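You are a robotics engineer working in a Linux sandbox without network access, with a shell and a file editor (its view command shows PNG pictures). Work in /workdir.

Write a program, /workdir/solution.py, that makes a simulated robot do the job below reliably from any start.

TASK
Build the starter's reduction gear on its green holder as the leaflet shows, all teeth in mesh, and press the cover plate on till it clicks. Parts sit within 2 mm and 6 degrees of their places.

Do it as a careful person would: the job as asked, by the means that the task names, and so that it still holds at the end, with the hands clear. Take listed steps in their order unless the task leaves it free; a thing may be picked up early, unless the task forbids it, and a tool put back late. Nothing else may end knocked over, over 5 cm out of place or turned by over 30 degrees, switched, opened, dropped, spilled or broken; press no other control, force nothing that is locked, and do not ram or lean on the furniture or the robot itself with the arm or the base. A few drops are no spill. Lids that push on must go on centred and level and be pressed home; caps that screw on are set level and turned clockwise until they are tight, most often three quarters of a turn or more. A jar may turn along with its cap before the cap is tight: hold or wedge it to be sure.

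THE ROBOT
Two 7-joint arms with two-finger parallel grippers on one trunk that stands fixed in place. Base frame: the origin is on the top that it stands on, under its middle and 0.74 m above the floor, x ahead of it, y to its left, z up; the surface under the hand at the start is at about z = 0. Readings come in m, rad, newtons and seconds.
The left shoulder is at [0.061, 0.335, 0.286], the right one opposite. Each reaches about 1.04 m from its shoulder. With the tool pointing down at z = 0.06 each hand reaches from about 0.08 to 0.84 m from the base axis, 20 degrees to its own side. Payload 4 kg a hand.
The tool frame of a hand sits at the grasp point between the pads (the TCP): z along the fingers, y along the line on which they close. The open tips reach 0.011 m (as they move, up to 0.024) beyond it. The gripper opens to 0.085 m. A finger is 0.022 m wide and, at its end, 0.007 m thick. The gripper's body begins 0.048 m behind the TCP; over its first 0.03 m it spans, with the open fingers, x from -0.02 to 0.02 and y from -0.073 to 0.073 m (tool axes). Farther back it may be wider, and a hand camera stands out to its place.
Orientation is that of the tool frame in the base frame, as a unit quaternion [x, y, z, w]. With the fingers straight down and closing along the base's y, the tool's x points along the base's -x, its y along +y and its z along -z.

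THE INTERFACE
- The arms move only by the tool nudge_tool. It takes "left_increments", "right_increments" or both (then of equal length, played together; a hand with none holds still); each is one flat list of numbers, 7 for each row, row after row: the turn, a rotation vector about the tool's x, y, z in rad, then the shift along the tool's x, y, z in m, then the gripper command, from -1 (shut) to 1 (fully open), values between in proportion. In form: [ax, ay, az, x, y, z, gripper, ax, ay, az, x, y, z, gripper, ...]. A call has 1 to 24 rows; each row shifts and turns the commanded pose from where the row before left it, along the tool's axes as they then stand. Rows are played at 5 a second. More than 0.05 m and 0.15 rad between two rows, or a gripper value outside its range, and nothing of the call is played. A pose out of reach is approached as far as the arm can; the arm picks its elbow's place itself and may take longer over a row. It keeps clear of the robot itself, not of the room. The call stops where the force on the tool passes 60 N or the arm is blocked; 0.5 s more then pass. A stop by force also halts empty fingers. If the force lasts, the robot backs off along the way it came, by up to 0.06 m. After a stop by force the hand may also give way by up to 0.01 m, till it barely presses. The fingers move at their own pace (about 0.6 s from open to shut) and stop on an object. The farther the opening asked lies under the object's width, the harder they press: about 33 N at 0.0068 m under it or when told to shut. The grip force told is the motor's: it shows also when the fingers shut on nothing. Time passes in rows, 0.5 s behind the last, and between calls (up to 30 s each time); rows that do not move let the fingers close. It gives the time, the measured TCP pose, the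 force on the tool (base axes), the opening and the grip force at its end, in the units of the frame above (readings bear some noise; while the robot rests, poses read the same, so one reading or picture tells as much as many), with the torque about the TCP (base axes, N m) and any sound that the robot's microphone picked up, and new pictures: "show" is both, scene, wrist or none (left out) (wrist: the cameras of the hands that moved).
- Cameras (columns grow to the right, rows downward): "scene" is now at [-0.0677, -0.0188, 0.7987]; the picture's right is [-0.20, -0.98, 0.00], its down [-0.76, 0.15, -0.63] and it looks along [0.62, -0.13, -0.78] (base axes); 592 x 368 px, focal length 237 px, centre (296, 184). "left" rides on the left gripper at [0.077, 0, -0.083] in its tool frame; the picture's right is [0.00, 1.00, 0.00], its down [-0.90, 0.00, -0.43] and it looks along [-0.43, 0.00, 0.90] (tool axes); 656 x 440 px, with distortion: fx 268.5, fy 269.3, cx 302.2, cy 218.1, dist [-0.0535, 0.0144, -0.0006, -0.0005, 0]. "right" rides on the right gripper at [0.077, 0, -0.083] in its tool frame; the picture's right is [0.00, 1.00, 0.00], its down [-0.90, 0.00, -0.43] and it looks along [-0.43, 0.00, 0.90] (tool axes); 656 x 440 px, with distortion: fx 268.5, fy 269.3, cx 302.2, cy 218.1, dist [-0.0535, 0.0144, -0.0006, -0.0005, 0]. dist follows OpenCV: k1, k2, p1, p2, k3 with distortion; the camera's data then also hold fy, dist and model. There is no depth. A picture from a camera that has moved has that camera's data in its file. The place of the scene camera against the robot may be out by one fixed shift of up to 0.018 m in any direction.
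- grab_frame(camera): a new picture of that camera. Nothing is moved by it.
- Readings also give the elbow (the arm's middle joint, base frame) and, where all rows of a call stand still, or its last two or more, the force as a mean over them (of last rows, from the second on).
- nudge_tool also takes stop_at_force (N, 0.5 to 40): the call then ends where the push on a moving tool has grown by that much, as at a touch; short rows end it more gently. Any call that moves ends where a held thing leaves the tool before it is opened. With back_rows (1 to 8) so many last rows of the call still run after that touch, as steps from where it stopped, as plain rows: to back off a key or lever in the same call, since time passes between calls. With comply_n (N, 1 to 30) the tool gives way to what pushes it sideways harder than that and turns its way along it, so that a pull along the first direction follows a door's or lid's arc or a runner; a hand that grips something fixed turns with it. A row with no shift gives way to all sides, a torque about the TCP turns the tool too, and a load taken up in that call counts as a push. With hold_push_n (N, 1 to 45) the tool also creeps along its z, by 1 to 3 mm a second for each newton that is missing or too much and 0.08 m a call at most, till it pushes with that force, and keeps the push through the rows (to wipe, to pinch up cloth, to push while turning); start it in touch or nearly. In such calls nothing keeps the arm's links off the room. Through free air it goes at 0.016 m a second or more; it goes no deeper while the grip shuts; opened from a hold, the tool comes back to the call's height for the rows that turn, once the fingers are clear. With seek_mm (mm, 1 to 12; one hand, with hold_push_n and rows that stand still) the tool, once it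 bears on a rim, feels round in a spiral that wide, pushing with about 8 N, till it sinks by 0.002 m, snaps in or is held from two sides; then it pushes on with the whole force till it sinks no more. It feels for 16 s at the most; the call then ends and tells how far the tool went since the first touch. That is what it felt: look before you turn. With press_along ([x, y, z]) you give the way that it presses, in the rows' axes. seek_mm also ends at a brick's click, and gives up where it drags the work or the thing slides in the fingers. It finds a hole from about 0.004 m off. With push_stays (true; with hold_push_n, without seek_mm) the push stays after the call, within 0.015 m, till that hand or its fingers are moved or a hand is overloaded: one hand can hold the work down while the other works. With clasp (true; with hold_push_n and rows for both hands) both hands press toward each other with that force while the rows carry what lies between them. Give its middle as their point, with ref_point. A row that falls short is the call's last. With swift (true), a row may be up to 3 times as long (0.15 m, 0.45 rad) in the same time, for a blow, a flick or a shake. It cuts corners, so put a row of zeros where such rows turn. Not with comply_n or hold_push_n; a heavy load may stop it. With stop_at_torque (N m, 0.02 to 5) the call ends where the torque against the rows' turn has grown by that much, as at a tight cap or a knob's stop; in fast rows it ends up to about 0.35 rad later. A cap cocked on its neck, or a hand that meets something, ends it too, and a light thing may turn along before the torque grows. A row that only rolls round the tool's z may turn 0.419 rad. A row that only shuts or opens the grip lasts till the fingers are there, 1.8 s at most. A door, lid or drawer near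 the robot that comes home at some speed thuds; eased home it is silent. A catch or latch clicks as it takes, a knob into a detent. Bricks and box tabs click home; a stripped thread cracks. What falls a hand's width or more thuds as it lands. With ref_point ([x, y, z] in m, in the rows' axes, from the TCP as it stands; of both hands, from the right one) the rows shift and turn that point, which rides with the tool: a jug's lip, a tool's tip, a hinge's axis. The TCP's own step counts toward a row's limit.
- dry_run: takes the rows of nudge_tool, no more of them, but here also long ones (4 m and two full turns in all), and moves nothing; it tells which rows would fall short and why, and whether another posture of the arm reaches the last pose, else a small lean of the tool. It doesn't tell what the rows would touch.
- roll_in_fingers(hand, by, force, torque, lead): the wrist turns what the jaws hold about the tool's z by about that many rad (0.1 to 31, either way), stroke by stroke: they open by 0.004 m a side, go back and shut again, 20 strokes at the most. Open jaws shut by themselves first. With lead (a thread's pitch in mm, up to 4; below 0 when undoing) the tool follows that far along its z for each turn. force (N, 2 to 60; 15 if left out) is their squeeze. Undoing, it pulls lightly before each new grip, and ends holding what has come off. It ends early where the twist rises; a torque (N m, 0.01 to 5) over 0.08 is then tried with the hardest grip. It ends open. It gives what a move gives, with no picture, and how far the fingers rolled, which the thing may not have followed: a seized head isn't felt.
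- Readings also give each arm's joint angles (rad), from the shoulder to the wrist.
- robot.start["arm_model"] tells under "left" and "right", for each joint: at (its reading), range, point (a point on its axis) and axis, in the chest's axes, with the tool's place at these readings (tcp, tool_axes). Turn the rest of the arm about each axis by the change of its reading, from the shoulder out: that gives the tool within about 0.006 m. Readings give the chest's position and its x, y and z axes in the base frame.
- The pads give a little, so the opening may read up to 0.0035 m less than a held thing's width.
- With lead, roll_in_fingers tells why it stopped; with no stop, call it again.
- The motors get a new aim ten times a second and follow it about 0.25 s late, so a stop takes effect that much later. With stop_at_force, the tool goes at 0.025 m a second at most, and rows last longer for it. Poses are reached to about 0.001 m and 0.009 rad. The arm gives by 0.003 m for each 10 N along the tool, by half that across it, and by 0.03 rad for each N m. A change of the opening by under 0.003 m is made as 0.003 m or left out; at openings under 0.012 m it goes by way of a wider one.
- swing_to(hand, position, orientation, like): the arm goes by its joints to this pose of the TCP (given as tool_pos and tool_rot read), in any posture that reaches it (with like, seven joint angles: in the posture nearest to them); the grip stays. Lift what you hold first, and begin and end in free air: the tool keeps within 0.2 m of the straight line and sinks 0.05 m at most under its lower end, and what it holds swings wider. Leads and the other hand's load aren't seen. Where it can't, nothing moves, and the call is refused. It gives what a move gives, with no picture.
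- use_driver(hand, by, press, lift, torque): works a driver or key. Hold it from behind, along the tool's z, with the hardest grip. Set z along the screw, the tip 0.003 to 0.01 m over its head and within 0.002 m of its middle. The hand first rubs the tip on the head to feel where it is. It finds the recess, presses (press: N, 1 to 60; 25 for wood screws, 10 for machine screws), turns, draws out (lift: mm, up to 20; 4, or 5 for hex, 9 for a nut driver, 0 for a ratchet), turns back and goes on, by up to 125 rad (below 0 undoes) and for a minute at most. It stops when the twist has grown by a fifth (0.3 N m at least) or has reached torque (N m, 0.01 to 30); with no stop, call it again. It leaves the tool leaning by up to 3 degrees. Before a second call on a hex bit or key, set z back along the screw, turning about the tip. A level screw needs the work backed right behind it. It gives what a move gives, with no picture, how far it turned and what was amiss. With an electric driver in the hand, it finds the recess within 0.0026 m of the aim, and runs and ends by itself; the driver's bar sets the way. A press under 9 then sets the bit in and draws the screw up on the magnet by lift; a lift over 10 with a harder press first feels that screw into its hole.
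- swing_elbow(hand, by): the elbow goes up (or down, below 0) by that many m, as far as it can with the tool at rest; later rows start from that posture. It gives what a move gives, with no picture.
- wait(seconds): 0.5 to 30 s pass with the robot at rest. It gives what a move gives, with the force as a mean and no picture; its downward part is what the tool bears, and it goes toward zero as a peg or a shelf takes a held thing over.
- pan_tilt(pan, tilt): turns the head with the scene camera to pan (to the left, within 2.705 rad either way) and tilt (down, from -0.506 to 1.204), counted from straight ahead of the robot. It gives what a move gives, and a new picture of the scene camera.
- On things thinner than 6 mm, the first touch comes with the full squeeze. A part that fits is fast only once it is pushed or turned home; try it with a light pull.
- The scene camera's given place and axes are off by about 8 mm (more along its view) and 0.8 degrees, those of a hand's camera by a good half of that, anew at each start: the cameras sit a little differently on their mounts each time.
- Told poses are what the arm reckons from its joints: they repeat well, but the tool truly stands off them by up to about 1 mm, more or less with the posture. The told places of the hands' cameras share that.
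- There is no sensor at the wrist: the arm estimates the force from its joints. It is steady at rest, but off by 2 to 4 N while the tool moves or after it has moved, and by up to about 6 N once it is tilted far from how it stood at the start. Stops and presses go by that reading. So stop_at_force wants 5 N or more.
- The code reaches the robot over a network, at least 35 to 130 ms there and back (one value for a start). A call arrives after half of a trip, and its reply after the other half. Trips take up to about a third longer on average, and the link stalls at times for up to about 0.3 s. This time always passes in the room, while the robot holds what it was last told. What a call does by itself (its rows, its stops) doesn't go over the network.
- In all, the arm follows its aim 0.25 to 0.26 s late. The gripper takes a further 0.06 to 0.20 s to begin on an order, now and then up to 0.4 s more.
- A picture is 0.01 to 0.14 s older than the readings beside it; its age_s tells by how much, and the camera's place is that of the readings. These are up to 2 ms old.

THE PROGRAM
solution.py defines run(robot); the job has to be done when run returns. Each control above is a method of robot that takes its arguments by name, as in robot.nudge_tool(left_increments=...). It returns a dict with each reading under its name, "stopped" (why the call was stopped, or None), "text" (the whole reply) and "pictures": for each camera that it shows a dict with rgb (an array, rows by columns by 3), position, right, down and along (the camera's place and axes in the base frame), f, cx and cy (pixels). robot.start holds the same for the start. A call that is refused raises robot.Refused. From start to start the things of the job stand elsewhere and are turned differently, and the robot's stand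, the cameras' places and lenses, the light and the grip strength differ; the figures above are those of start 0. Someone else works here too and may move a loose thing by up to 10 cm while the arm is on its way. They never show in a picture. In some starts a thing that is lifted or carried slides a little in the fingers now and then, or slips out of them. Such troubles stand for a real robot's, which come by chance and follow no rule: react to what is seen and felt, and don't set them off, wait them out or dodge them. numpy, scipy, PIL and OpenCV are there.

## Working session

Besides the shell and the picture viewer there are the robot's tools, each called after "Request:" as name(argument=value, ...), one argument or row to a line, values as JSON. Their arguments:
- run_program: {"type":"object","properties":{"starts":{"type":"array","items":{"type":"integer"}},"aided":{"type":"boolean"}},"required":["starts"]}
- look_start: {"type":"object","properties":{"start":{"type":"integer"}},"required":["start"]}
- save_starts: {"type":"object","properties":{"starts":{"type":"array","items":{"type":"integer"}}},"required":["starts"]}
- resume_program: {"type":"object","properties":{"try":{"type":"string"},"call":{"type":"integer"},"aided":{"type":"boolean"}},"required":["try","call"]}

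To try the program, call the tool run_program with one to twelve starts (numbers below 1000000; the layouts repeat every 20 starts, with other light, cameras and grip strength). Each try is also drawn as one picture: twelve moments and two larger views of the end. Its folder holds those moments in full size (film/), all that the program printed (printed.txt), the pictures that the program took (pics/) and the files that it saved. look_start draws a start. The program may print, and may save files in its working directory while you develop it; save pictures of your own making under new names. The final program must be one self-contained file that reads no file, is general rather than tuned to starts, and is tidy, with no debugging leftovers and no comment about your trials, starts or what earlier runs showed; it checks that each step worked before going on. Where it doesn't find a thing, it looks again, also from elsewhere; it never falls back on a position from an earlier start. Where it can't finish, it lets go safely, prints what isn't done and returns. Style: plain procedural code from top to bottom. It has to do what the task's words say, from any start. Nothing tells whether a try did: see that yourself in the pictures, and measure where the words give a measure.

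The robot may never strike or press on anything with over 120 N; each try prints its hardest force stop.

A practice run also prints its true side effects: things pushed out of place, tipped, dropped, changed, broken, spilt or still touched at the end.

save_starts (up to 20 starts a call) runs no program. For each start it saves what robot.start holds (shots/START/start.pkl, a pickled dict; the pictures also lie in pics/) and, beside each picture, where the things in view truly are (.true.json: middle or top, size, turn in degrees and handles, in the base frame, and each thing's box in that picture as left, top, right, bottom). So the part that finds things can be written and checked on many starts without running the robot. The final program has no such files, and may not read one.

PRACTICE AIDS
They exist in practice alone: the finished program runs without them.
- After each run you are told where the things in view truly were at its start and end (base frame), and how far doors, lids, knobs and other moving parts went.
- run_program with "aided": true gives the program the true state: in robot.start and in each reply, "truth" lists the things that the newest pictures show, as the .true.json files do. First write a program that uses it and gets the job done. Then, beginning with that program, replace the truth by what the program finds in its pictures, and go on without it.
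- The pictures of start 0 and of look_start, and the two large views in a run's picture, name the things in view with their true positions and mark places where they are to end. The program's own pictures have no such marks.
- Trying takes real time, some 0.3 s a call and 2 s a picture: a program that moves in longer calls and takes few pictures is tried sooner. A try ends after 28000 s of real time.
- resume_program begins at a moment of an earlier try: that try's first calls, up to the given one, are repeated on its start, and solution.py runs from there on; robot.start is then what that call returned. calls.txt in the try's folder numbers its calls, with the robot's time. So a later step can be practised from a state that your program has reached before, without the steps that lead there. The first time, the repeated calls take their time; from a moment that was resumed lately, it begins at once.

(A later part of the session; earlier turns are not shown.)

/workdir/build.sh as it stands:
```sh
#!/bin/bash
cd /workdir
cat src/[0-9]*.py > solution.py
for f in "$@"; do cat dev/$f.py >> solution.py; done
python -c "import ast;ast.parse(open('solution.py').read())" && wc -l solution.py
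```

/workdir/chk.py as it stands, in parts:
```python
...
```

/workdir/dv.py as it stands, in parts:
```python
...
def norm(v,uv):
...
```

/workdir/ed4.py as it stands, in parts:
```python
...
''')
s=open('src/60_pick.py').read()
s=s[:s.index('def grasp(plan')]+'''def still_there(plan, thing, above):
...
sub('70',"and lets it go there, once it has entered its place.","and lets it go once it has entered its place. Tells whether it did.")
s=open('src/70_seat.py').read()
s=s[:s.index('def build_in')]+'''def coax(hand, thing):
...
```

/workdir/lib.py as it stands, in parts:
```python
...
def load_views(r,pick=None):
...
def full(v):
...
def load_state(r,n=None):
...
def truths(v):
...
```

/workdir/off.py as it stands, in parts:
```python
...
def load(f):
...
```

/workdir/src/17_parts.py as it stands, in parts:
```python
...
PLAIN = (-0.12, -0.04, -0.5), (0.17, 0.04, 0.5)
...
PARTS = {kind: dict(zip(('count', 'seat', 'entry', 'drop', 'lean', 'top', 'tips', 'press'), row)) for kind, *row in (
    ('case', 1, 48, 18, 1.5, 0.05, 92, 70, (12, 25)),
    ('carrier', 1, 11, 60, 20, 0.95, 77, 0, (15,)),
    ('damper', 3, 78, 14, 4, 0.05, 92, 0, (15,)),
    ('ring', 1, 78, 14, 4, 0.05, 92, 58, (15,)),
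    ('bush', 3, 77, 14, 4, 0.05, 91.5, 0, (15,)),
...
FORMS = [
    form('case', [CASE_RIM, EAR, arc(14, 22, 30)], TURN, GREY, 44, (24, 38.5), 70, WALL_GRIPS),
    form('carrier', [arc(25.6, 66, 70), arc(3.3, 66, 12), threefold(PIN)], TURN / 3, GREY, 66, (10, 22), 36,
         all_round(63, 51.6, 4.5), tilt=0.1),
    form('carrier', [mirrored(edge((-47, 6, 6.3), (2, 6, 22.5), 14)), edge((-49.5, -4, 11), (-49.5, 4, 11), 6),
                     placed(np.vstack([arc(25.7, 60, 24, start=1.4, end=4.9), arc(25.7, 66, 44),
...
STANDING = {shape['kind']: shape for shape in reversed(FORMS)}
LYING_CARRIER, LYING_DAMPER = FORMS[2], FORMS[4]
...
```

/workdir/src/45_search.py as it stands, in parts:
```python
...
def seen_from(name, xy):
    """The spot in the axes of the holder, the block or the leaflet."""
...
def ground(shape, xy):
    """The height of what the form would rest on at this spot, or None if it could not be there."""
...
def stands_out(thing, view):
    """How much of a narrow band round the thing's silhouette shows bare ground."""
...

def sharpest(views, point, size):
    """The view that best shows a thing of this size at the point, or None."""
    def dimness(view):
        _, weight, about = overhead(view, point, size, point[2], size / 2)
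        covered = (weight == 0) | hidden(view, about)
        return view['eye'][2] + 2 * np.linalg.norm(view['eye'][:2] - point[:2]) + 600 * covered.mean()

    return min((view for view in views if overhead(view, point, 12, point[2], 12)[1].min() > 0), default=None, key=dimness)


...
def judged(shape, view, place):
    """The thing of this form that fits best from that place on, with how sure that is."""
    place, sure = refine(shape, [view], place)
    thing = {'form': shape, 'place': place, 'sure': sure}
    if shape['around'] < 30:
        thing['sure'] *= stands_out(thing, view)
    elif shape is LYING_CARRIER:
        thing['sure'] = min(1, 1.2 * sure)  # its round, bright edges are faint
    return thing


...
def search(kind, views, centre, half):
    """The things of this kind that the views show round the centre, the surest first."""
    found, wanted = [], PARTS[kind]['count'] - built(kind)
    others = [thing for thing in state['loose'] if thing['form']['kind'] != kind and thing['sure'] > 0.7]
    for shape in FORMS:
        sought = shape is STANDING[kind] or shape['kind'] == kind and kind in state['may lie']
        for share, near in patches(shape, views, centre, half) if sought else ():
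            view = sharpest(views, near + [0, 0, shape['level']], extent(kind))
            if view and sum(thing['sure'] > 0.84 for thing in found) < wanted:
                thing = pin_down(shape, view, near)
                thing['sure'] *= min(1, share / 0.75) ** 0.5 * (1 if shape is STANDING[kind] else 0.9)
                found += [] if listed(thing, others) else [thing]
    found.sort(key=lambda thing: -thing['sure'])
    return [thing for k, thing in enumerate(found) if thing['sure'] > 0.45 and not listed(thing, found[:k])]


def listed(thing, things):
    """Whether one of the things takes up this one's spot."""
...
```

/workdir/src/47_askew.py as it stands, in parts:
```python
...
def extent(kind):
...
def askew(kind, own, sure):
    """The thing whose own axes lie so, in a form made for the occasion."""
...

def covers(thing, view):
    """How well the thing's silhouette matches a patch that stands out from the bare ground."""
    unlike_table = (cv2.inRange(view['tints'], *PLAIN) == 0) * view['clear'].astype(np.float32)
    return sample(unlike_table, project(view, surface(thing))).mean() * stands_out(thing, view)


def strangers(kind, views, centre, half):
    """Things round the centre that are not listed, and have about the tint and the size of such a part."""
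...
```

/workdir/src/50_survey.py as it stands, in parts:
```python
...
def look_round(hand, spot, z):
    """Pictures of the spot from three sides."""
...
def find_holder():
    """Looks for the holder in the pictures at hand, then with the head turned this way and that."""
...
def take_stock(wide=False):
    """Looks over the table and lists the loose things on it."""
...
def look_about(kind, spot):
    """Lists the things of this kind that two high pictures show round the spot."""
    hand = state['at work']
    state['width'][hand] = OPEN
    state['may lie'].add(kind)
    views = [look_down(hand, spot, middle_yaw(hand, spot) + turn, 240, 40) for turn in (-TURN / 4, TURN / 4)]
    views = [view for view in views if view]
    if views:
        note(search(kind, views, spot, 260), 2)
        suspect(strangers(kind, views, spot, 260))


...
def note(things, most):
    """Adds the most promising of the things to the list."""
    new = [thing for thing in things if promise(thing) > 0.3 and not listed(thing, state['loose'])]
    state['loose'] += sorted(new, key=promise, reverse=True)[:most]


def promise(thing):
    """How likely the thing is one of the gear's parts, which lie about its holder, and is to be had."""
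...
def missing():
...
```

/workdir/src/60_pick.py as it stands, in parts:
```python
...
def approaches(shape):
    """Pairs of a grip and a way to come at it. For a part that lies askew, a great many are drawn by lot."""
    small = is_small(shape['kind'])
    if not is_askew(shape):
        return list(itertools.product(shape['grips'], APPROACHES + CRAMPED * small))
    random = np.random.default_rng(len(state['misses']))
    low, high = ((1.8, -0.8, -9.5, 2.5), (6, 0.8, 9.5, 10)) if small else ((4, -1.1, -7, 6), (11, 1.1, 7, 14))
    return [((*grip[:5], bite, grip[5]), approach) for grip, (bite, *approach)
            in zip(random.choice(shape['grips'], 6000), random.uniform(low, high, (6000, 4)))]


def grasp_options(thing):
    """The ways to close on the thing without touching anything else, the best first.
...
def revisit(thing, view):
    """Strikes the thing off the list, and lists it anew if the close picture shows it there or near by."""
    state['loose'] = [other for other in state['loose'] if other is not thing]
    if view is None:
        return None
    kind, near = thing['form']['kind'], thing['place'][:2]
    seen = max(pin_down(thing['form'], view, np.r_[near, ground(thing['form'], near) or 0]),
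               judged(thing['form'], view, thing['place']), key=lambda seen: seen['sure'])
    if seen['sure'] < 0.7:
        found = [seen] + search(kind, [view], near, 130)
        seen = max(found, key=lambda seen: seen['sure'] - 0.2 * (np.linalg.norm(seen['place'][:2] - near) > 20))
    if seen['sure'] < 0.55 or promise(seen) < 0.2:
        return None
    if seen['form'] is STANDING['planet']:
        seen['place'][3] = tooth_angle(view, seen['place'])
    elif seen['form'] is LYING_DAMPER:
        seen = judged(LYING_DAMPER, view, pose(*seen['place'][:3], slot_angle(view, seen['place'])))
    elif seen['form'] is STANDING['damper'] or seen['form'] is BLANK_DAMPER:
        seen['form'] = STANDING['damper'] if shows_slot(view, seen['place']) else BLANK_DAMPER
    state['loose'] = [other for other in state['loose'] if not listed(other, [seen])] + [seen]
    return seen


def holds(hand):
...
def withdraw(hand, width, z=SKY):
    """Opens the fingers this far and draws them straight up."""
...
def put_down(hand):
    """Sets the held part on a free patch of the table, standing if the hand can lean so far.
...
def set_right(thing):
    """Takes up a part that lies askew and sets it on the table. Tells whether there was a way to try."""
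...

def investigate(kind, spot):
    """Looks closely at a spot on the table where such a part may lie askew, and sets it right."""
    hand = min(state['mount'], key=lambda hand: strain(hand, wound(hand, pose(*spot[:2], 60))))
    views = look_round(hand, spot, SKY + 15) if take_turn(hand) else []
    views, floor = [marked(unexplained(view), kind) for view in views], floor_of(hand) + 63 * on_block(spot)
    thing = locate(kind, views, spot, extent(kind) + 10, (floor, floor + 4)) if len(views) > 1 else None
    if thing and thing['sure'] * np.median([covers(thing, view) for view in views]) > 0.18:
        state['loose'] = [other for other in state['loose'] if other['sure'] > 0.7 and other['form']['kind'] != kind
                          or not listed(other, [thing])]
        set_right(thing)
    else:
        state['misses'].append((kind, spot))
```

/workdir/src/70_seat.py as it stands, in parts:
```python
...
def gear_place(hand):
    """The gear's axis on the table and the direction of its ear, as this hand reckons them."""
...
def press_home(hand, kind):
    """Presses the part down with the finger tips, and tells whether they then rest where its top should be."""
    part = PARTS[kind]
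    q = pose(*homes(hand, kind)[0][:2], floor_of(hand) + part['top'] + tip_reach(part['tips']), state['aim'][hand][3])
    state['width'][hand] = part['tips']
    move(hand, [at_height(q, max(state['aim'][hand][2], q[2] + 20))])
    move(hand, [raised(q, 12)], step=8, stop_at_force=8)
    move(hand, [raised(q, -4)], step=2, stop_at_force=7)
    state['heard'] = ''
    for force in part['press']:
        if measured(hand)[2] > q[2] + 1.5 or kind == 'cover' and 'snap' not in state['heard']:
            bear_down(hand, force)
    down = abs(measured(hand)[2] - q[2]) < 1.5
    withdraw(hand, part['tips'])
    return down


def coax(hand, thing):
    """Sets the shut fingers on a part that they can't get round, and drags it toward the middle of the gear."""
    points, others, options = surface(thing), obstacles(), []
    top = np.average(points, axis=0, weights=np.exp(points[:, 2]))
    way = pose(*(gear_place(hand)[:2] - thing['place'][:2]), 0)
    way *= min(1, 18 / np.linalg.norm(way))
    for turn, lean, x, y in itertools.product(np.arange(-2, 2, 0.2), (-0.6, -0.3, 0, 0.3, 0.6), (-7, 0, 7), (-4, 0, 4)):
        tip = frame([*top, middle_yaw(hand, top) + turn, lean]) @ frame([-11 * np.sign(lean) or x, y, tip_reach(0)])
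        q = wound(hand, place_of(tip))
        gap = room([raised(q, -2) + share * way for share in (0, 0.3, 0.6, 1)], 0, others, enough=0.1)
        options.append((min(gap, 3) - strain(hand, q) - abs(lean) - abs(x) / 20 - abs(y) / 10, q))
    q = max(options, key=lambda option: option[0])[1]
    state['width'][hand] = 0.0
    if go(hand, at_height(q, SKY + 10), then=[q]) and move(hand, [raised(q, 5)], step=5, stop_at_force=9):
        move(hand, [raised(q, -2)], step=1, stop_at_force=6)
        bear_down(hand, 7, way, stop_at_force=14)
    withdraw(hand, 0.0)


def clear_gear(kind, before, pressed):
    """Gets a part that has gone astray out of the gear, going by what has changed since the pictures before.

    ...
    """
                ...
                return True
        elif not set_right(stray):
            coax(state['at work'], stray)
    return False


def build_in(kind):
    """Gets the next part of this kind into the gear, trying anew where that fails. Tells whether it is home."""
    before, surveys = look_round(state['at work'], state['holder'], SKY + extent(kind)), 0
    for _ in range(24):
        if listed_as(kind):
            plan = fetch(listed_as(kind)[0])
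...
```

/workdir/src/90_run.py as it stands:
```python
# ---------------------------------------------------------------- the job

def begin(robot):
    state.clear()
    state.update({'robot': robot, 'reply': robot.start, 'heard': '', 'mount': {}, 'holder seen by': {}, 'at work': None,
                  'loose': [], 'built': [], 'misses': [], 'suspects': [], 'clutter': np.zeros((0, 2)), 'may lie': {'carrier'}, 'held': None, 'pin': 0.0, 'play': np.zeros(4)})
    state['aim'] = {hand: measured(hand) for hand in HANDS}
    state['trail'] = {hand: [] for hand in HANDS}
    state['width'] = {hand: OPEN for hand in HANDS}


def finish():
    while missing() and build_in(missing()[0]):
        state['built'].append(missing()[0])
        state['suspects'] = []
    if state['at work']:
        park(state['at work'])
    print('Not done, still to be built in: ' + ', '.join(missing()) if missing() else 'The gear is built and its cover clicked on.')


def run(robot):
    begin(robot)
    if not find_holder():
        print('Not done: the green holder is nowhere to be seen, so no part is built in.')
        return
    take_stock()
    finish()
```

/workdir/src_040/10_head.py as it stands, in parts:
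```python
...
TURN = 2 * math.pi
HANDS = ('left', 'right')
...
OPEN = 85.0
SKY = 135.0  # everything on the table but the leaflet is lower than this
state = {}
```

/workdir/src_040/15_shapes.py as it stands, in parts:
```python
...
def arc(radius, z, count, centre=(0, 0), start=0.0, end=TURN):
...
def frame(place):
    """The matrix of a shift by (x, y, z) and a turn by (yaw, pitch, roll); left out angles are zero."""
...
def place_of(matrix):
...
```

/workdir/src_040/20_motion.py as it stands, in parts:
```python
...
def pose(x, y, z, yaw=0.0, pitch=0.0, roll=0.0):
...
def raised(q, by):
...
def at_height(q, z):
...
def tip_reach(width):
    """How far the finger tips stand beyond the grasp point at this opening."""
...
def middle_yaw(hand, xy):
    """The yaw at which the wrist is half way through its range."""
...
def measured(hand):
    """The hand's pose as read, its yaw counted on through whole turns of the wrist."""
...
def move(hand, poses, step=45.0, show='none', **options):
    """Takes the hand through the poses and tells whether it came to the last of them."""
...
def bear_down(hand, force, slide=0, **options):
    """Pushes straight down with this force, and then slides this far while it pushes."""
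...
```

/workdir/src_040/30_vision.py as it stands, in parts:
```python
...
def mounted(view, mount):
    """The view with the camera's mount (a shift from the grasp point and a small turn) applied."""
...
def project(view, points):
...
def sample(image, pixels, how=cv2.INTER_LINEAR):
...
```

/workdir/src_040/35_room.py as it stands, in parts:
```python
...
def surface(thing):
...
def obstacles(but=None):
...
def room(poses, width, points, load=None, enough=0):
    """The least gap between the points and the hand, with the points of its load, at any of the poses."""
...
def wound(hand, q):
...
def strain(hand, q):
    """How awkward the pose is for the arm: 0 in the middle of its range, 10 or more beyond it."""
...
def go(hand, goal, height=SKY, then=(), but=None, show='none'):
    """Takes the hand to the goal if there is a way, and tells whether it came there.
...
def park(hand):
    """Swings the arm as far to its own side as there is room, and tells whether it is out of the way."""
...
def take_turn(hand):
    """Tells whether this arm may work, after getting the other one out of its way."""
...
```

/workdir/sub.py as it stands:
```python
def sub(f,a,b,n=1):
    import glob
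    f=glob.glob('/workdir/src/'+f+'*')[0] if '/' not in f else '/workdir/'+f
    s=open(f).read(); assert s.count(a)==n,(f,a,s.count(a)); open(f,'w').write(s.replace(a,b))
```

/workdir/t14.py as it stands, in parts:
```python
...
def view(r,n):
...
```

```bash
cd /workdir; cat > t40.py <<'E'
from lib import *
KEY={'case':'gear case','carrier':'planet carrier','damper':'gear damper','ring':'ring gear','bush':'planet bush','planet':'planet gear','sun':'sun gear','cover':'cover plate'}
for r in sys.argv[1:]:
    load_state(r); n=state['calls']; state['may lie']={'carrier'}; state['built']=[]; state['misses']=[]; state['clutter']=np.zeros((0,2))
    raw=[v for v in load_views(r) if v['n']<=n and v['n']>0 and v['camera'] in state['mount']]
    V=[mounted(full(v),state['mount'][v['camera']]) for v in raw]
    T={}
    for v in raw:
        for x in truths(v): T[(x['name'],tuple(np.round(np.array(x['centre'])[:2]*50)))]=x
    survey=lambda hand,wide:[v for v in V if v['camera']==hand]
    t0=time.time(); take_stock()
    out=[]
    for k in PARTS:
        for t in sorted([t for t in state['loose'] if t['form']['kind']==k],key=promise,reverse=True):
            d=min([np.hypot(*(np.array(x['centre'][:2])*1000-t['place'][:2])) for x in T.values() if x['name']==KEY[k]] or [999])
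            out.append(f"{k[:3]}{'' if t['form'] is STANDING[k] else '~'}{promise(t):.2f}{'' if d<15 else '!(%.0f,%.0f)'%tuple(t['place'][:2])}")
    print(r[4:],' '.join(out),'| sus',[(np.round(t['place'][:2]),round(promise(t),2)) for t in state['suspects']],len(state['clutter']),'%.0fs'%(time.time()-t0),flush=True)
E
(python t40.py 040_start4{0,1,2,3,4,5} > o1.txt 2>&1 &) ; python t40.py 040_start4{6,7,8,9} 040_start5{0,1} > o2.txt 2>&1; sleep 20; cat o1.txt o2.txt
```

```text
Traceback (most recent call last):
  File "/workdir/t40.py", line 11, in <module>
    t0=time.time(); take_stock()
                    ~~~~~~~~~~^^
  File "/workdir/src/50_survey.py", line 83, in take_stock
    views = [view for hand in sorted(HANDS, key=lambda hand: hand != state['at work']) for view in survey(hand, wide)]
                                                                                                   ~~~~~~^^^^^^^^^^^^
  File "/workdir/src/50_survey.py", line 70, in survey
    views.append(look(hand, camera_over(state['holder'][:2] - polar(back, yaw), z, yaw)))
                 ~~~~^^^^^^^^^^^^^^^^^^^^^^^^^^^^^^^^^^^^^^^^^^^^^^^^^^^^^^^^^^^^^^^^^^^
  File "/workdir/src/50_survey.py", line 23, in look
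    return picture(hand) if go(hand, q, height, show='wrist') else None
                            ~~^^^^^^^^^^^^^^^^^^^^^^^^^^^^^^^
  File "/workdir/src/35_room.py", line 79, in go
    ease_arm(hand)
    ~~~~~~~~^^^^^^
  File "/workdir/src/20_motion.py", line 96, in ease_arm
    reply, joints = state['reply'], np.array(state['reply'][hand + '_joint angles'])
                    ~~~~~^^^^^^^^^
KeyError: 'reply'
Traceback (most recent call last):
  File "/workdir/t40.py", line 11, in <module>
    t0=time.time(); take_stock()
                    ~~~~~~~~~~^^
  File "/workdir/src/50_survey.py", line 83, in take_stock
    views = [view for hand in sorted(HANDS, key=lambda hand: hand != state['at work']) for view in survey(hand, wide)]
                                                                                                   ~~~~~~^^^^^^^^^^^^
  File "/workdir/src/50_survey.py", line 70, in survey
    views.append(look(hand, camera_over(state['holder'][:2] - polar(back, yaw), z, yaw)))
                 ~~~~^^^^^^^^^^^^^^^^^^^^^^^^^^^^^^^^^^^^^^^^^^^^^^^^^^^^^^^^^^^^^^^^^^^
  File "/workdir/src/50_survey.py", line 23, in look
    return picture(hand) if go(hand, q, height, show='wrist') else None
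                            ~~^^^^^^^^^^^^^^^^^^^^^^^^^^^^^^^
  File "/workdir/src/35_room.py", line 79, in go
    ease_arm(hand)
    ~~~~~~~~^^^^^^
  File "/workdir/src/20_motion.py", line 96, in ease_arm
    reply, joints = state['reply'], np.array(state['reply'][hand + '_joint angles'])
                    ~~~~~^^^^^^^^^
KeyError: 'reply'
```

```bash
cd /workdir; sed -i "s/^from lib import \*/exec(open('lib.py').read())/" t40.py; (python t40.py 040_start4{0,1,2,3,4,5} > o1.txt 2>&1 &) ; python t40.py 040_start4{6,7,8,9} 040_start5{0,1} > o2.txt 2>&1; sleep 20; cat o1.txt o2.txt | sed 's/array//g; s/np.float[0-9]*//g'
```

```text
start40 cas0.85 car0.70 dam0.80 dam0.71 dam0.64 dam0.03!(255,400) rin0.88 bus0.83 bus0.78 bus0.71 pla0.88 pla0.85 pla0.70 sun0.65 cov0.64 | sus [] 19066 38s
start41 cas0.66 car0.77 dam0.68 dam0.67 dam0.59 dam0.02!(257,400) rin0.66 bus0.90 bus0.79 bus0.72 pla0.94 pla0.91 pla0.88 sun0.54 cov0.72 | sus [] 17691 54s
start42 cas0.76 car0.69 car~0.38!(49,-52) dam0.77 dam0.67 dam0.59 dam0.02!(206,450) rin0.72 bus0.84 bus0.67 bus0.67 pla0.89 pla0.70 sun0.57 cov0.76 | sus [] 17536 49s
start43 cas0.70 car0.73 car~0.36!(283,388) dam0.82 dam0.74 dam0.51 dam0.09!(257,451) bus0.88 bus0.79 bus0.61 pla0.89 pla0.55 pla0.49 sun0.70 cov0.76 | sus [] 18611 55s
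start44 cas0.53 car0.75 dam0.86 dam0.82 dam0.58 dam0.10!(260,491) rin0.71 bus0.90 bus0.87 bus0.86 pla0.88 pla0.87 pla0.84 sun0.77 cov0.77 | sus [] 18487 45s
start45 cas0.69 car0.72 dam0.76 dam0.73 dam0.71 dam0.04!(205,449) rin0.65 bus0.83 bus0.64 bus0.51 pla0.91 pla0.86 pla0.74 sun0.51 cov0.70 | sus [] 17542 59s
start46 cas0.82 car0.73 dam0.72 dam0.71 dam0.64 dam-0.02!(258,401) rin0.74 bus0.91 bus0.90 bus0.86 pla0.86 pla0.85 pla0.82 sun0.57 cov0.74 | sus [] 19167 35s
start47 cas0.84 car0.74 car~0.20!(19,28) dam0.75 dam0.75 dam0.70 dam0.06!(214,346) rin0.74 bus0.82 bus0.79 bus0.72 pla0.92 pla0.88 pla0.73 sun0.54 cov0.72 | sus [] 17632 46s
start48 cas0.70 car~0.61 car~0.24!(148,-55) dam0.77 dam0.64 dam0.52 dam-0.01!(207,451) rin0.75 bus0.93 bus0.88 bus0.87 pla0.93 pla0.90 pla0.88 sun0.55 | sus [] 17040 60s
start49 cas0.68 car0.70 car~0.25!(544,160) dam0.82 dam0.78 dam0.60 dam0.06!(257,401) rin0.64 bus0.84 bus0.84 bus0.75 pla0.87 pla0.86 pla0.66 sun0.57 cov0.62 | sus [] 18563 59s
start50 cas0.85 car0.65 car~0.38!(64,159) dam0.90 dam0.75 dam0.72 dam0.06!(256,400) rin0.73 bus0.84 bus0.82 bus0.70 pla0.85 pla0.76 pla0.56 sun0.57 cov0.75 | sus [] 18192 48s
start51 cas0.72 car0.69 car~0.46!(148,21) dam0.82 dam0.58 dam0.55 dam-0.02!(206,453) bus0.88 bus0.87 bus0.86 pla0.88 pla0.87 pla0.85 sun0.75 cov0.66 | sus [] 17516 59s
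```

```bash
cd /workdir; cat > ed7.py <<'E'
from sub import sub
sub('47','''def covers(thing, view):
    """How well the thing's silhouette matches a patch that stands out from the bare ground."""
    unlike_table = (cv2.inRange(view['tints'], *PLAIN) == 0) * view['clear'].astype(np.float32)
    return sample(unlike_table, project(view, surface(thing))).mean() * stands_out(thing, view)


''','')
sub('45','''def sharpest(views, point, size):''','''def fills(thing, view):
    """How much of the thing's body is seen to be unlike the bare table."""
    unlike_table = (cv2.inRange(view['tints'], *PLAIN) == 0) * view['clear'].astype(np.float32)
    return sample(unlike_table, project(view, surface(thing))).mean()


def sharpest(views, point, size):''')
sub('45',"thing['sure'] = min(1, 1.2 * sure)  # its round, bright edges are faint","thing['sure'] *= 1.25 * fills(thing, view)  # its round edges are faint")
sub('45',"sum(thing['sure'] > 0.84 for thing in found)","sum(thing['sure'] > 0.78 for thing in found)")
sub('60',"np.median([covers(thing, view) for view in views])","np.median([fills(thing, view) * stands_out(thing, view) for view in views])")
sub('50','''    """Adds the most promising of the things to the list."""
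    new = [thing for thing in things if promise(thing) > 0.3 and not listed(thing, state['loose'])]
    state['loose'] += sorted(new, key=promise, reverse=True)[:most]
''','''    """Adds the most promising of the things to the list. Of two that take up one spot, the surer stays."""
    for thing in sorted(things, key=promise, reverse=True)[:most]:
        rivals = [other for other in state['loose'] if listed(thing, [other]) or listed(other, [thing])]
        if promise(thing) > 0.3 and all(other['sure'] < thing['sure'] for other in rivals):
            strike(*rivals)
            state['loose'].append(thing)


def strike(*things):
    state['loose'] = [other for other in state['loose'] if not any(other is thing for thing in things)]
''')
sub('50',"note(search(kind, views, spot, 260), 2)","note(search(kind, views, spot, 260), missing().count(kind) + 1)")
import re
s=open('src/60_pick.py').read()
s=s.replace("state['loose'] = [other for other in state['loose'] if other is not thing]","strike(thing)")
open('src/60_pick.py','w').write(s)
E
python ed7.py; sed -i "s/^wrap('covers'.*//" dev/log.py; cat > t39.py <<'E'
from lib import *
for r,n,raw,p in pickle.load(open('lying.pkl','rb')):
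    load_state(r,n); v=full(raw)
    t=judged(LYING_CARRIER,v,p); T=[x['tilt'] for x in truths(v) if 'carrier' in x['name'] and np.hypot(*(np.array(x['centre'][:2])*1000-p[:2]))<20]
    print('%.2f/%.2f'%(t['sure'],fills(t,v)),T,end='; ')
E
python t39.py; echo; (python t40.py 040_start4{2,3,7} > o1.txt 2>&1 &) ; python t40.py 040_start48 040_start5{0,1} > o2.txt 2>&1; sleep 10; cat o1.txt o2.txt | sed 's/array//g; s/np.float[0-9]*//g'
```

```text
0.50/0.64 [71]; 0.60/0.98 []; 0.28/0.70 [137]; 0.05/0.16 []; 0.42/0.84 []; 0.27/0.37 [71]; 0.65/0.83 [71]; 0.44/0.64 [71]; 0.07/0.23 []; 0.64/0.85 [71]; 0.52/0.66 [71]; 0.59/0.66 [72]; 0.57/1.00 []; 0.29/0.84 [137]; 0.00/0.00 [137]; 0.00/0.00 []; 0.57/1.00 []; 0.28/0.82 [137]; 0.41/0.55 [71]; 0.37/0.54 [71]; 0.39/0.57 [71]; 0.71/0.80 [72]; 0.65/0.76 [72]; 0.64/0.74 [72]; 0.66/0.74 [72]; 0.60/0.73 [71]; 0.59/0.71 [71]; 0.61/0.77 [71]; 0.60/0.78 [71]; 0.43/0.76 [71]; 0.45/0.97 [137]; 0.52/0.67 [71]; 0.56/0.67 [71]; 0.38/0.52 [71]; 0.77/0.84 [71]; 0.78/0.83 [71]; 0.24/0.60 [71]; 0.50/0.76 [71]; 
start42 cas0.76 car0.69 dam0.77 dam0.67 dam0.59 dam0.02!(206,450) rin0.72 bus0.84 bus0.67 bus0.67 pla0.89 pla0.82 pla0.70 sun0.57 cov0.76 | sus [] 17490 53s
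start43 cas0.70 car0.73 dam0.82 dam0.74 dam0.51 dam0.09!(257,451) rin0.80 bus0.88 bus0.79 bus0.61 pla0.89 pla0.55 pla0.49 sun0.70 cov0.76 | sus [] 18474 35s
start47 cas0.84 car0.74 dam0.75 dam0.75 dam0.70 dam0.06!(214,346) rin0.74 bus0.82 bus0.79 bus0.72 pla0.92 pla0.88 pla0.73 sun0.54 cov0.72 | sus [] 17632 35s
start48 cas0.70 car~0.47 dam0.77 dam0.64 dam0.52 dam-0.01!(207,451) rin0.75 bus0.93 bus0.88 bus0.87 pla0.93 pla0.90 pla0.88 sun0.55 cov0.77 | sus [] 16676 63s
start50 cas0.85 car0.65 dam0.90 dam0.75 dam0.72 dam0.06!(256,400) rin0.73 bus0.84 bus0.82 bus0.70 pla0.85 pla0.76 pla0.56 sun0.57 cov0.75 | sus [] 18192 48s
start51 cas0.72 car0.69 dam0.82 dam0.58 dam0.55 dam-0.02!(206,453) rin0.82 bus0.88 bus0.87 bus0.86 pla0.88 pla0.87 pla0.85 sun0.75 cov0.66 | sus [] 17360 33s
```

```bash
cd /workdir; cat > ed8.py <<'E'
from sub import sub
sub('45',"thing['sure'] *= 1.25 * fills(thing, view)  # its round edges are faint","thing['sure'] *= 1.2  # its round edges are faint")
E
python ed8.py; ./build.sh; python chk.py | tail -3; cat > t41.py <<'E'
from lib import *
# where can a small part on the table be gripped at all? (geometry only)
r=sys.argv[1]; load_state(r,int(sys.argv[2])); state['held']=None; state['loose']=[t for t in state['loose'] if t['form']['kind']=='sun']
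print(state['holder'],state['block'],state['leaflet'],state['built'])
rng=np.random.default_rng(1); res=[]
P=obstacles(); low=P[P[:,2]<100]
forms=[FORMS[i] for i in (3,4,7,8,9,10)]
n=0;t0=time.time()
while time.time()-t0<420:
    xy=state['holder'][:2]+rng.uniform(-200,200,2); sh=forms[rng.integers(6)]; g=ground(sh,xy)
    if g is None: continue
    th={'form':sh,'place':pose(*xy,g+state['holder'][2],rng.uniform(0,TURN)),'sure':1}
    S=surface(th); near=P[(np.linalg.norm(P[:,:2]-xy,axis=1)<30)&(P[:,2]<g+20)&(P[:,2]>g+3)]
    if len(near) and np.linalg.norm(near[:,None,:2]-S[None,::5,:2],axis=2).min()<2: continue
    n+=1
    if np.linalg.norm(low[low[:,2]>g+9,:2]-xy,axis=1).min()>45: continue
    a=len(grasp_options(th))
    b=a or len(grasp_options(askew(sh['kind'],frame(th['place'])@frame(sh['origin']),1)))
    res.append((*xy,a>0,b>0))
    if not b: print(sh['kind'],sh is STANDING[sh['kind']],seen_from('holder',xy),seen_from('block',xy),seen_from('leaflet',xy)[0].round(),flush=True)
res=np.array(res); print(n,len(res),(res[:,2]==0).sum(),(res[:,3]==0).sum())
E
python t41.py 040_start51 765
```

```text
1794 solution.py
unused: []
long lines: 22
[307.1   10.42  -0.79   0.  ] [303.1  168.33   0.     1.6 ] [484.59  10.62   0.     0.  ] ['case', 'carrier', 'damper', 'damper', 'damper', 'ring', 'bush', 'bush', 'bush', 'planet', 'planet']
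damper True [-36.3   19.88] [-137.07   36.34] -214.0
bush True [-17.59  34.63] [-122.86   17.22] -195.0
damper True [-47.4    1.57] [-155.06   47.95] -225.0
bush False [-44.77 116.71] [-40.04  42.08] -222.0
damper True [-28.14  74.11] [-83.09  26.65] -206.0
146 55 17 5/workdir/t41.py:18: UserWarning: Gimbal lock detected. Setting third angle to zero since it is not possible to uniquely determine all angles.
  b=a or len(grasp_options(askew(sh['kind'],frame(th['place'])@frame(sh['origin']),1)))
```

```bash
cd /workdir; cat > ed9.py <<'E'
from sub import sub
s=open('src/70_seat.py').read()
a=s.index('def coax('); b=s.index('def clear_gear(')
open('src/70_seat.py','w').write(s[:a]+s[b:])
sub('70','''        elif not set_right(stray):
            coax(state['at work'], stray)
''','''        elif not set_right(stray):
            coax(stray, gear_place(hand))
''')
sub('60','''def investigate(kind, spot):''','''def coax(thing, toward):
    """Sets the shut fingers on a part that they can't get round, and drags it a little toward a spot."""
    hand, points, others, options = state['at work'], surface(thing), obstacles(), []
    top = np.average(points, axis=0, weights=np.exp(points[:, 2]))
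    way = pose(*(toward[:2] - thing['place'][:2]), 0)
    way *= min(1, 18 / np.linalg.norm(way))
    for turn, lean, x, y in itertools.product(np.arange(-2, 2, 0.2), np.linspace(-0.9, 0.9, 7), (-7, 0, 7), (-4, 0, 4)):
        tip = frame([*top, middle_yaw(hand, top) + turn, lean])
        q = wound(hand, place_of(tip @ frame([x if abs(lean) < 0.1 else -11 * np.sign(lean), y, tip_reach(0)])))
        hover = q + pose(*tip[:3, 2]) * 40
        gap = room([*np.linspace(hover, q, 4), *np.linspace(q, q + way, 4) - pose(0, 0, 2)], 0, others, enough=0.1)
        merit = min(gap, 3) - 5 * (gap < 0.1) - strain(hand, q) - abs(lean) - abs(x) / 20 - abs(y) / 10
        options.append((merit, hover, q))
    _, hover, q = max(options, key=lambda option: option[0])
    state['width'][hand] = 0.0
    if not go(hand, at_height(hover, max(hover[2], SKY)), then=[hover, q]):
        return
    if move(hand, [hover], step=15, stop_at_force=12) and move(hand, [raised(q, 4)], step=5, stop_at_force=9):
        move(hand, [raised(q, -2)], step=1, stop_at_force=6)
        bear_down(hand, 7, way, stop_at_force=14)
    move(hand, [raised(state['aim'][hand], 4), state['aim'][hand] + hover - q], step=12)
    withdraw(hand, 0.0)


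def open_ground(thing):
    """The spot close by the thing that is farthest from all else."""
    points = obstacles(thing)
    low = points[points[:, 2] < SKY, :2]
    spots = arc(25, 0, 24, thing['place'][:2])[:, :2]
    return max(spots, key=lambda xy: np.linalg.norm(low - xy, axis=1).min())


def investigate(kind, spot):''')
sub('60','''    if thing and thing['sure'] * np.median([fills(thing, view) * stands_out(thing, view) for view in views]) > 0.18:
        state['loose'] = [other for other in state['loose'] if other['sure'] > 0.7 and other['form']['kind'] != kind
                          or not listed(other, [thing])]
        set_right(thing)
    else:
        state['misses'].append((kind, spot))
''','''    if not thing or thing['sure'] * np.median([fills(thing, view) * stands_out(thing, view) for view in views]) < 0.18:
        state['misses'].append((kind, spot))
        return
    strike(*(other for other in state['loose']
             if listed(other, [thing]) and (other['sure'] < 0.7 or other['form']['kind'] == kind)))
    if not set_right(thing):
        coax(thing, open_ground(thing))
        look_about(kind, spot)
''')
sub('60',"((1.8, -0.8, -9.5, 2.5), (6, 0.8, 9.5, 10))","((1.8, -0.95, -9.5, 2.5), (6, 0.95, 9.5, 10))")
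sub('60','''    state['loose'] = [other for other in state['loose'] if not listed(other, [seen])] + [seen]
''','''    strike(*(other for other in state['loose'] if listed(other, [seen])))
    state['loose'].append(seen)
''')
open('src/90_run.py','w').write('''

# ---------------------------------------------------------------- the job

def begin(robot):
    state.clear()
    state.update({
        'robot': robot,
        'reply': robot.start,
        'heard': '',
        'at work': None,  # the hand that may move over the table; the other one is parked
        'mount': {},
        'holder seen by': {},
        'play': np.zeros(4),  # how the case sits off the holder's axes
        'pin': 0.0,  # the direction of the carrier's first pin
        'loose': [],
        'suspects': [],
        'misses': [],
        'clutter': np.zeros((0, 2)),
        'may lie': {'carrier'},
        'held': None,
        'built': []})
    state['aim'] = {hand: measured(hand) for hand in HANDS}
    state['trail'] = {hand: [] for hand in HANDS}
    state['width'] = {hand: OPEN for hand in HANDS}


def build():
    """Builds the parts in, in the order of the leaflet, as far as that goes."""
    while missing() and build_in(missing()[0]):
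        state['built'].append(missing()[0])
        state['suspects'] = []


def leave_off():
    """Sets down what is still held, and takes the hand away from the gear."""
    hand = state['at work']
    if hand and holds(hand):
        put_down(hand)
    if hand:
        park(hand)


def report():
    if 'holder' not in state:
        print('Not done: the green holder is nowhere to be seen, so no part is built in.')
    elif missing():
        print('Not done. Still to be built in: ' + ', '.join(missing()) + '.')
    elif 'snap' not in state['heard']:
        print('The gear is built and its cover is pressed down, but it was not heard to click.')
    else:
        print('The gear is built and its cover has clicked on.')


def run(robot):
    begin(robot)
    try:
        if find_holder() and any(take_turn(hand) for hand in HANDS):
            take_stock()
            build()
    except robot.Refused as refusal:
        print('The robot refused a step:', refusal)
    leave_off()
    report()
''')
sub('70','''    state['heard'] = ''
''','')
sub('70','''    before, surveys = look_round(state['at work'], state['holder'], SKY + extent(kind)), 0
''','''    before, surveys = look_round(state['at work'], state['holder'], SKY + extent(kind)), 0
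    state['heard'] = ''
''')
E
python ed9.py; sed -i "s/^wrap('coax'.*/wrap('coax',lambda r,t,w:log(' COAXED'))/" dev/log.py; ./build.sh; python chk.py; cat chk.py; awk 'length>120{print FILENAME":"FNR": "$0}' src/*.py; cat dev/resume.py
```

```text
1847 solution.py
unused: []
long lines: 20
import dis,builtins,types,sys,re
src=open('/workdir/solution.py').read()
import os; os.chdir('/tmp'); g={}; code=compile(src,'solution.py','exec'); exec(code,g); used=set()
def walk(c):
    for i in dis.get_instructions(c):
        if i.opname in('LOAD_GLOBAL','LOAD_NAME'):
            used.add(i.argval)
            if i.argval not in g and not hasattr(builtins,i.argval) and i.argval not in c.co_names[:0] and i.opname=='LOAD_GLOBAL': print('UNDEFINED',i.argval,'in',c.co_name)
    for k in c.co_consts:
        if isinstance(k,types.CodeType): walk(k)
walk(code)
print('unused:',[n for n in g if n not in used and not n.startswith('_') and n!='run'])
print('long lines:',sum(len(l)>120 for l in src.split('\n')))
src/15_shapes.py:76:     return {'round': True, 'corners': np.array([[inner, -1, low], [outer, 1, high]]), 'place': (*centre, 0), 'teeth': teeth}
src/15_shapes.py:113:             own = [arc(radius, z, math.ceil(TURN * radius / step)) for radius in {x0, x1} - {piece['teeth']} for z in (z0, z1)]
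src/17_parts.py:30:          'carrier': [tube(0, 6, 0, 61), tube(0, 26, 60, 66), *(tube(0, 3, 65, 80, polar(18.75, yaw)) for yaw in THIRDS)],
src/17_parts.py:45: ROBOT = [walls(arc(56, 30, 36, (-8, 0))), walls(arc(40, 700, 20, (-20, 0)), step=15), walls(oblong(0, 74, 26, 98, 8, 0), 70),
src/30_vision.py:137:     drift = cv2.GaussianBlur(coarse * bare[..., None], (0, 0), 12) / (cv2.GaussianBlur(bare, (0, 0), 12) + 0.03)[..., None]
src/35_room.py:29:         near = (points[np.linalg.norm(points[:, :2] - q[:2], axis=1) < 150 + 330 * np.hypot(*q[4:])] - q[:3]) @ axes_of(q)
src/45_search.py:10:         behind |= (np.abs(moved(sight_line_at(63), np.linalg.inv(frame(state['block'])))[..., :2]) < (68, 33)).all(axis=-1)
src/45_search.py:87:         (share, wood, green), points = tint_shares(views, [shape['tint'], WOOD, GREEN], middle, wide, shape['level'] + rise, cell)
src/45_search.py:88:         score = (along(share, face, cell) - along(share, around, cell)) * np.minimum(2 * along(wood + green, around, cell), 1)
src/45_search.py:117:     return min((view for view in views if overhead(view, point, 12, point[2], 12)[1].min() > 0), default=None, key=dimness)
src/45_search.py:157:     outlines = [flattened(placed(shape['outline'], [0, 0, floor, yaw]), view, near, shape['level'] + floor) for yaw in yaws]
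src/45_search.py:183:     return any(np.linalg.norm(np.vstack([surface(other), other['place'][:3]])[:, :2] - thing['place'][:2], axis=1).min() < 8
src/47_askew.py:127:     (share, wood, green, seen), points = tint_shares(views, [any_side(kind), WOOD, GREEN, ANY], centre, half, size / 3, 2.5)
src/60_pick.py:29:         return [(max(0, slant - lean) * extent(kind) / 15, None, frame([*moved(middle(kind), own), bearing, min(slant, lean)]))
src/60_pick.py:32:              for rank, rest in enumerate(rest for rest in FORMS if rest['kind'] == kind) for turn in (0, STANDING[kind]['period'])]
src/60_pick.py:71:             cost = (costs[hand] + abs(lean) + 3 * abs(roll) + (2 if small else 5) * slant + max(0, 10 - gap) / 4 + 1 / gap
src/60_pick.py:72:                     + (12 - spare) / 3 + width / 8 - min(depth, 11 - abs(shift)) / 1.5 + 0.7 * (hand != state['at work'])
src/70_seat.py:38:         top = np.vstack([threefold(PIN)] + [turned(placed(BUSH, [18.75, 0, 66]), k * TURN / 3) for k in range(built('bush'))])
src/70_seat.py:41:         _, best, _ = match([view], [flattened(placed(top, [0, 0, axis[2], yaw]), view, axis, 90) for yaw in yaws], axis, 30, 0.3)
src/70_seat.py:42:         place, _ = fit(lambda place: [(view, placed(top, place))], [*axis[:3], yaws[best[100, 100]]], [0.3, 0.3, 0.1, 0.05])

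def _unview(v):
    v=dict(v); v['rgb']=cv2.imdecode(v['png'],1)
    v['tones']=cv2.GaussianBlur(16*np.sqrt(v['rgb'].astype(np.float32)+8),(0,0),0.6)
    return tinted(masked(v))
def _resume(robot):
    _,path,*more=min((l.split() for l in open('/workdir/resume.txt')),key=lambda l:abs(float(l[0])-robot.start['time']))
    d=pickle.load(open(path,'rb')); un=lambda t:dict(t,form=FORMS[t['form']] if isinstance(t['form'],int) else t['form'])
    begin(robot); CALLS[0]=d['calls']
    state.update(d); state.update(loose=[un(t) for t in d['loose']],built=[t if isinstance(t,str) else FORMS[t['form']]['kind'] for t in d['built']],held=d['held'] and un(d['held']))
    if more and more[0]=='about': look_about(missing()[0],np.array([float(more[1]),float(more[2])]))
    elif more:
        V={v['n']:v for v in pickle.load(open(path[:-13]+'views.pkl','rb'))}; kind=missing()[0]
        if clear_gear(kind,[_unview(V[int(n)]) for n in more],False): state['built'].append(kind)
    finish()
_run=_resume
```

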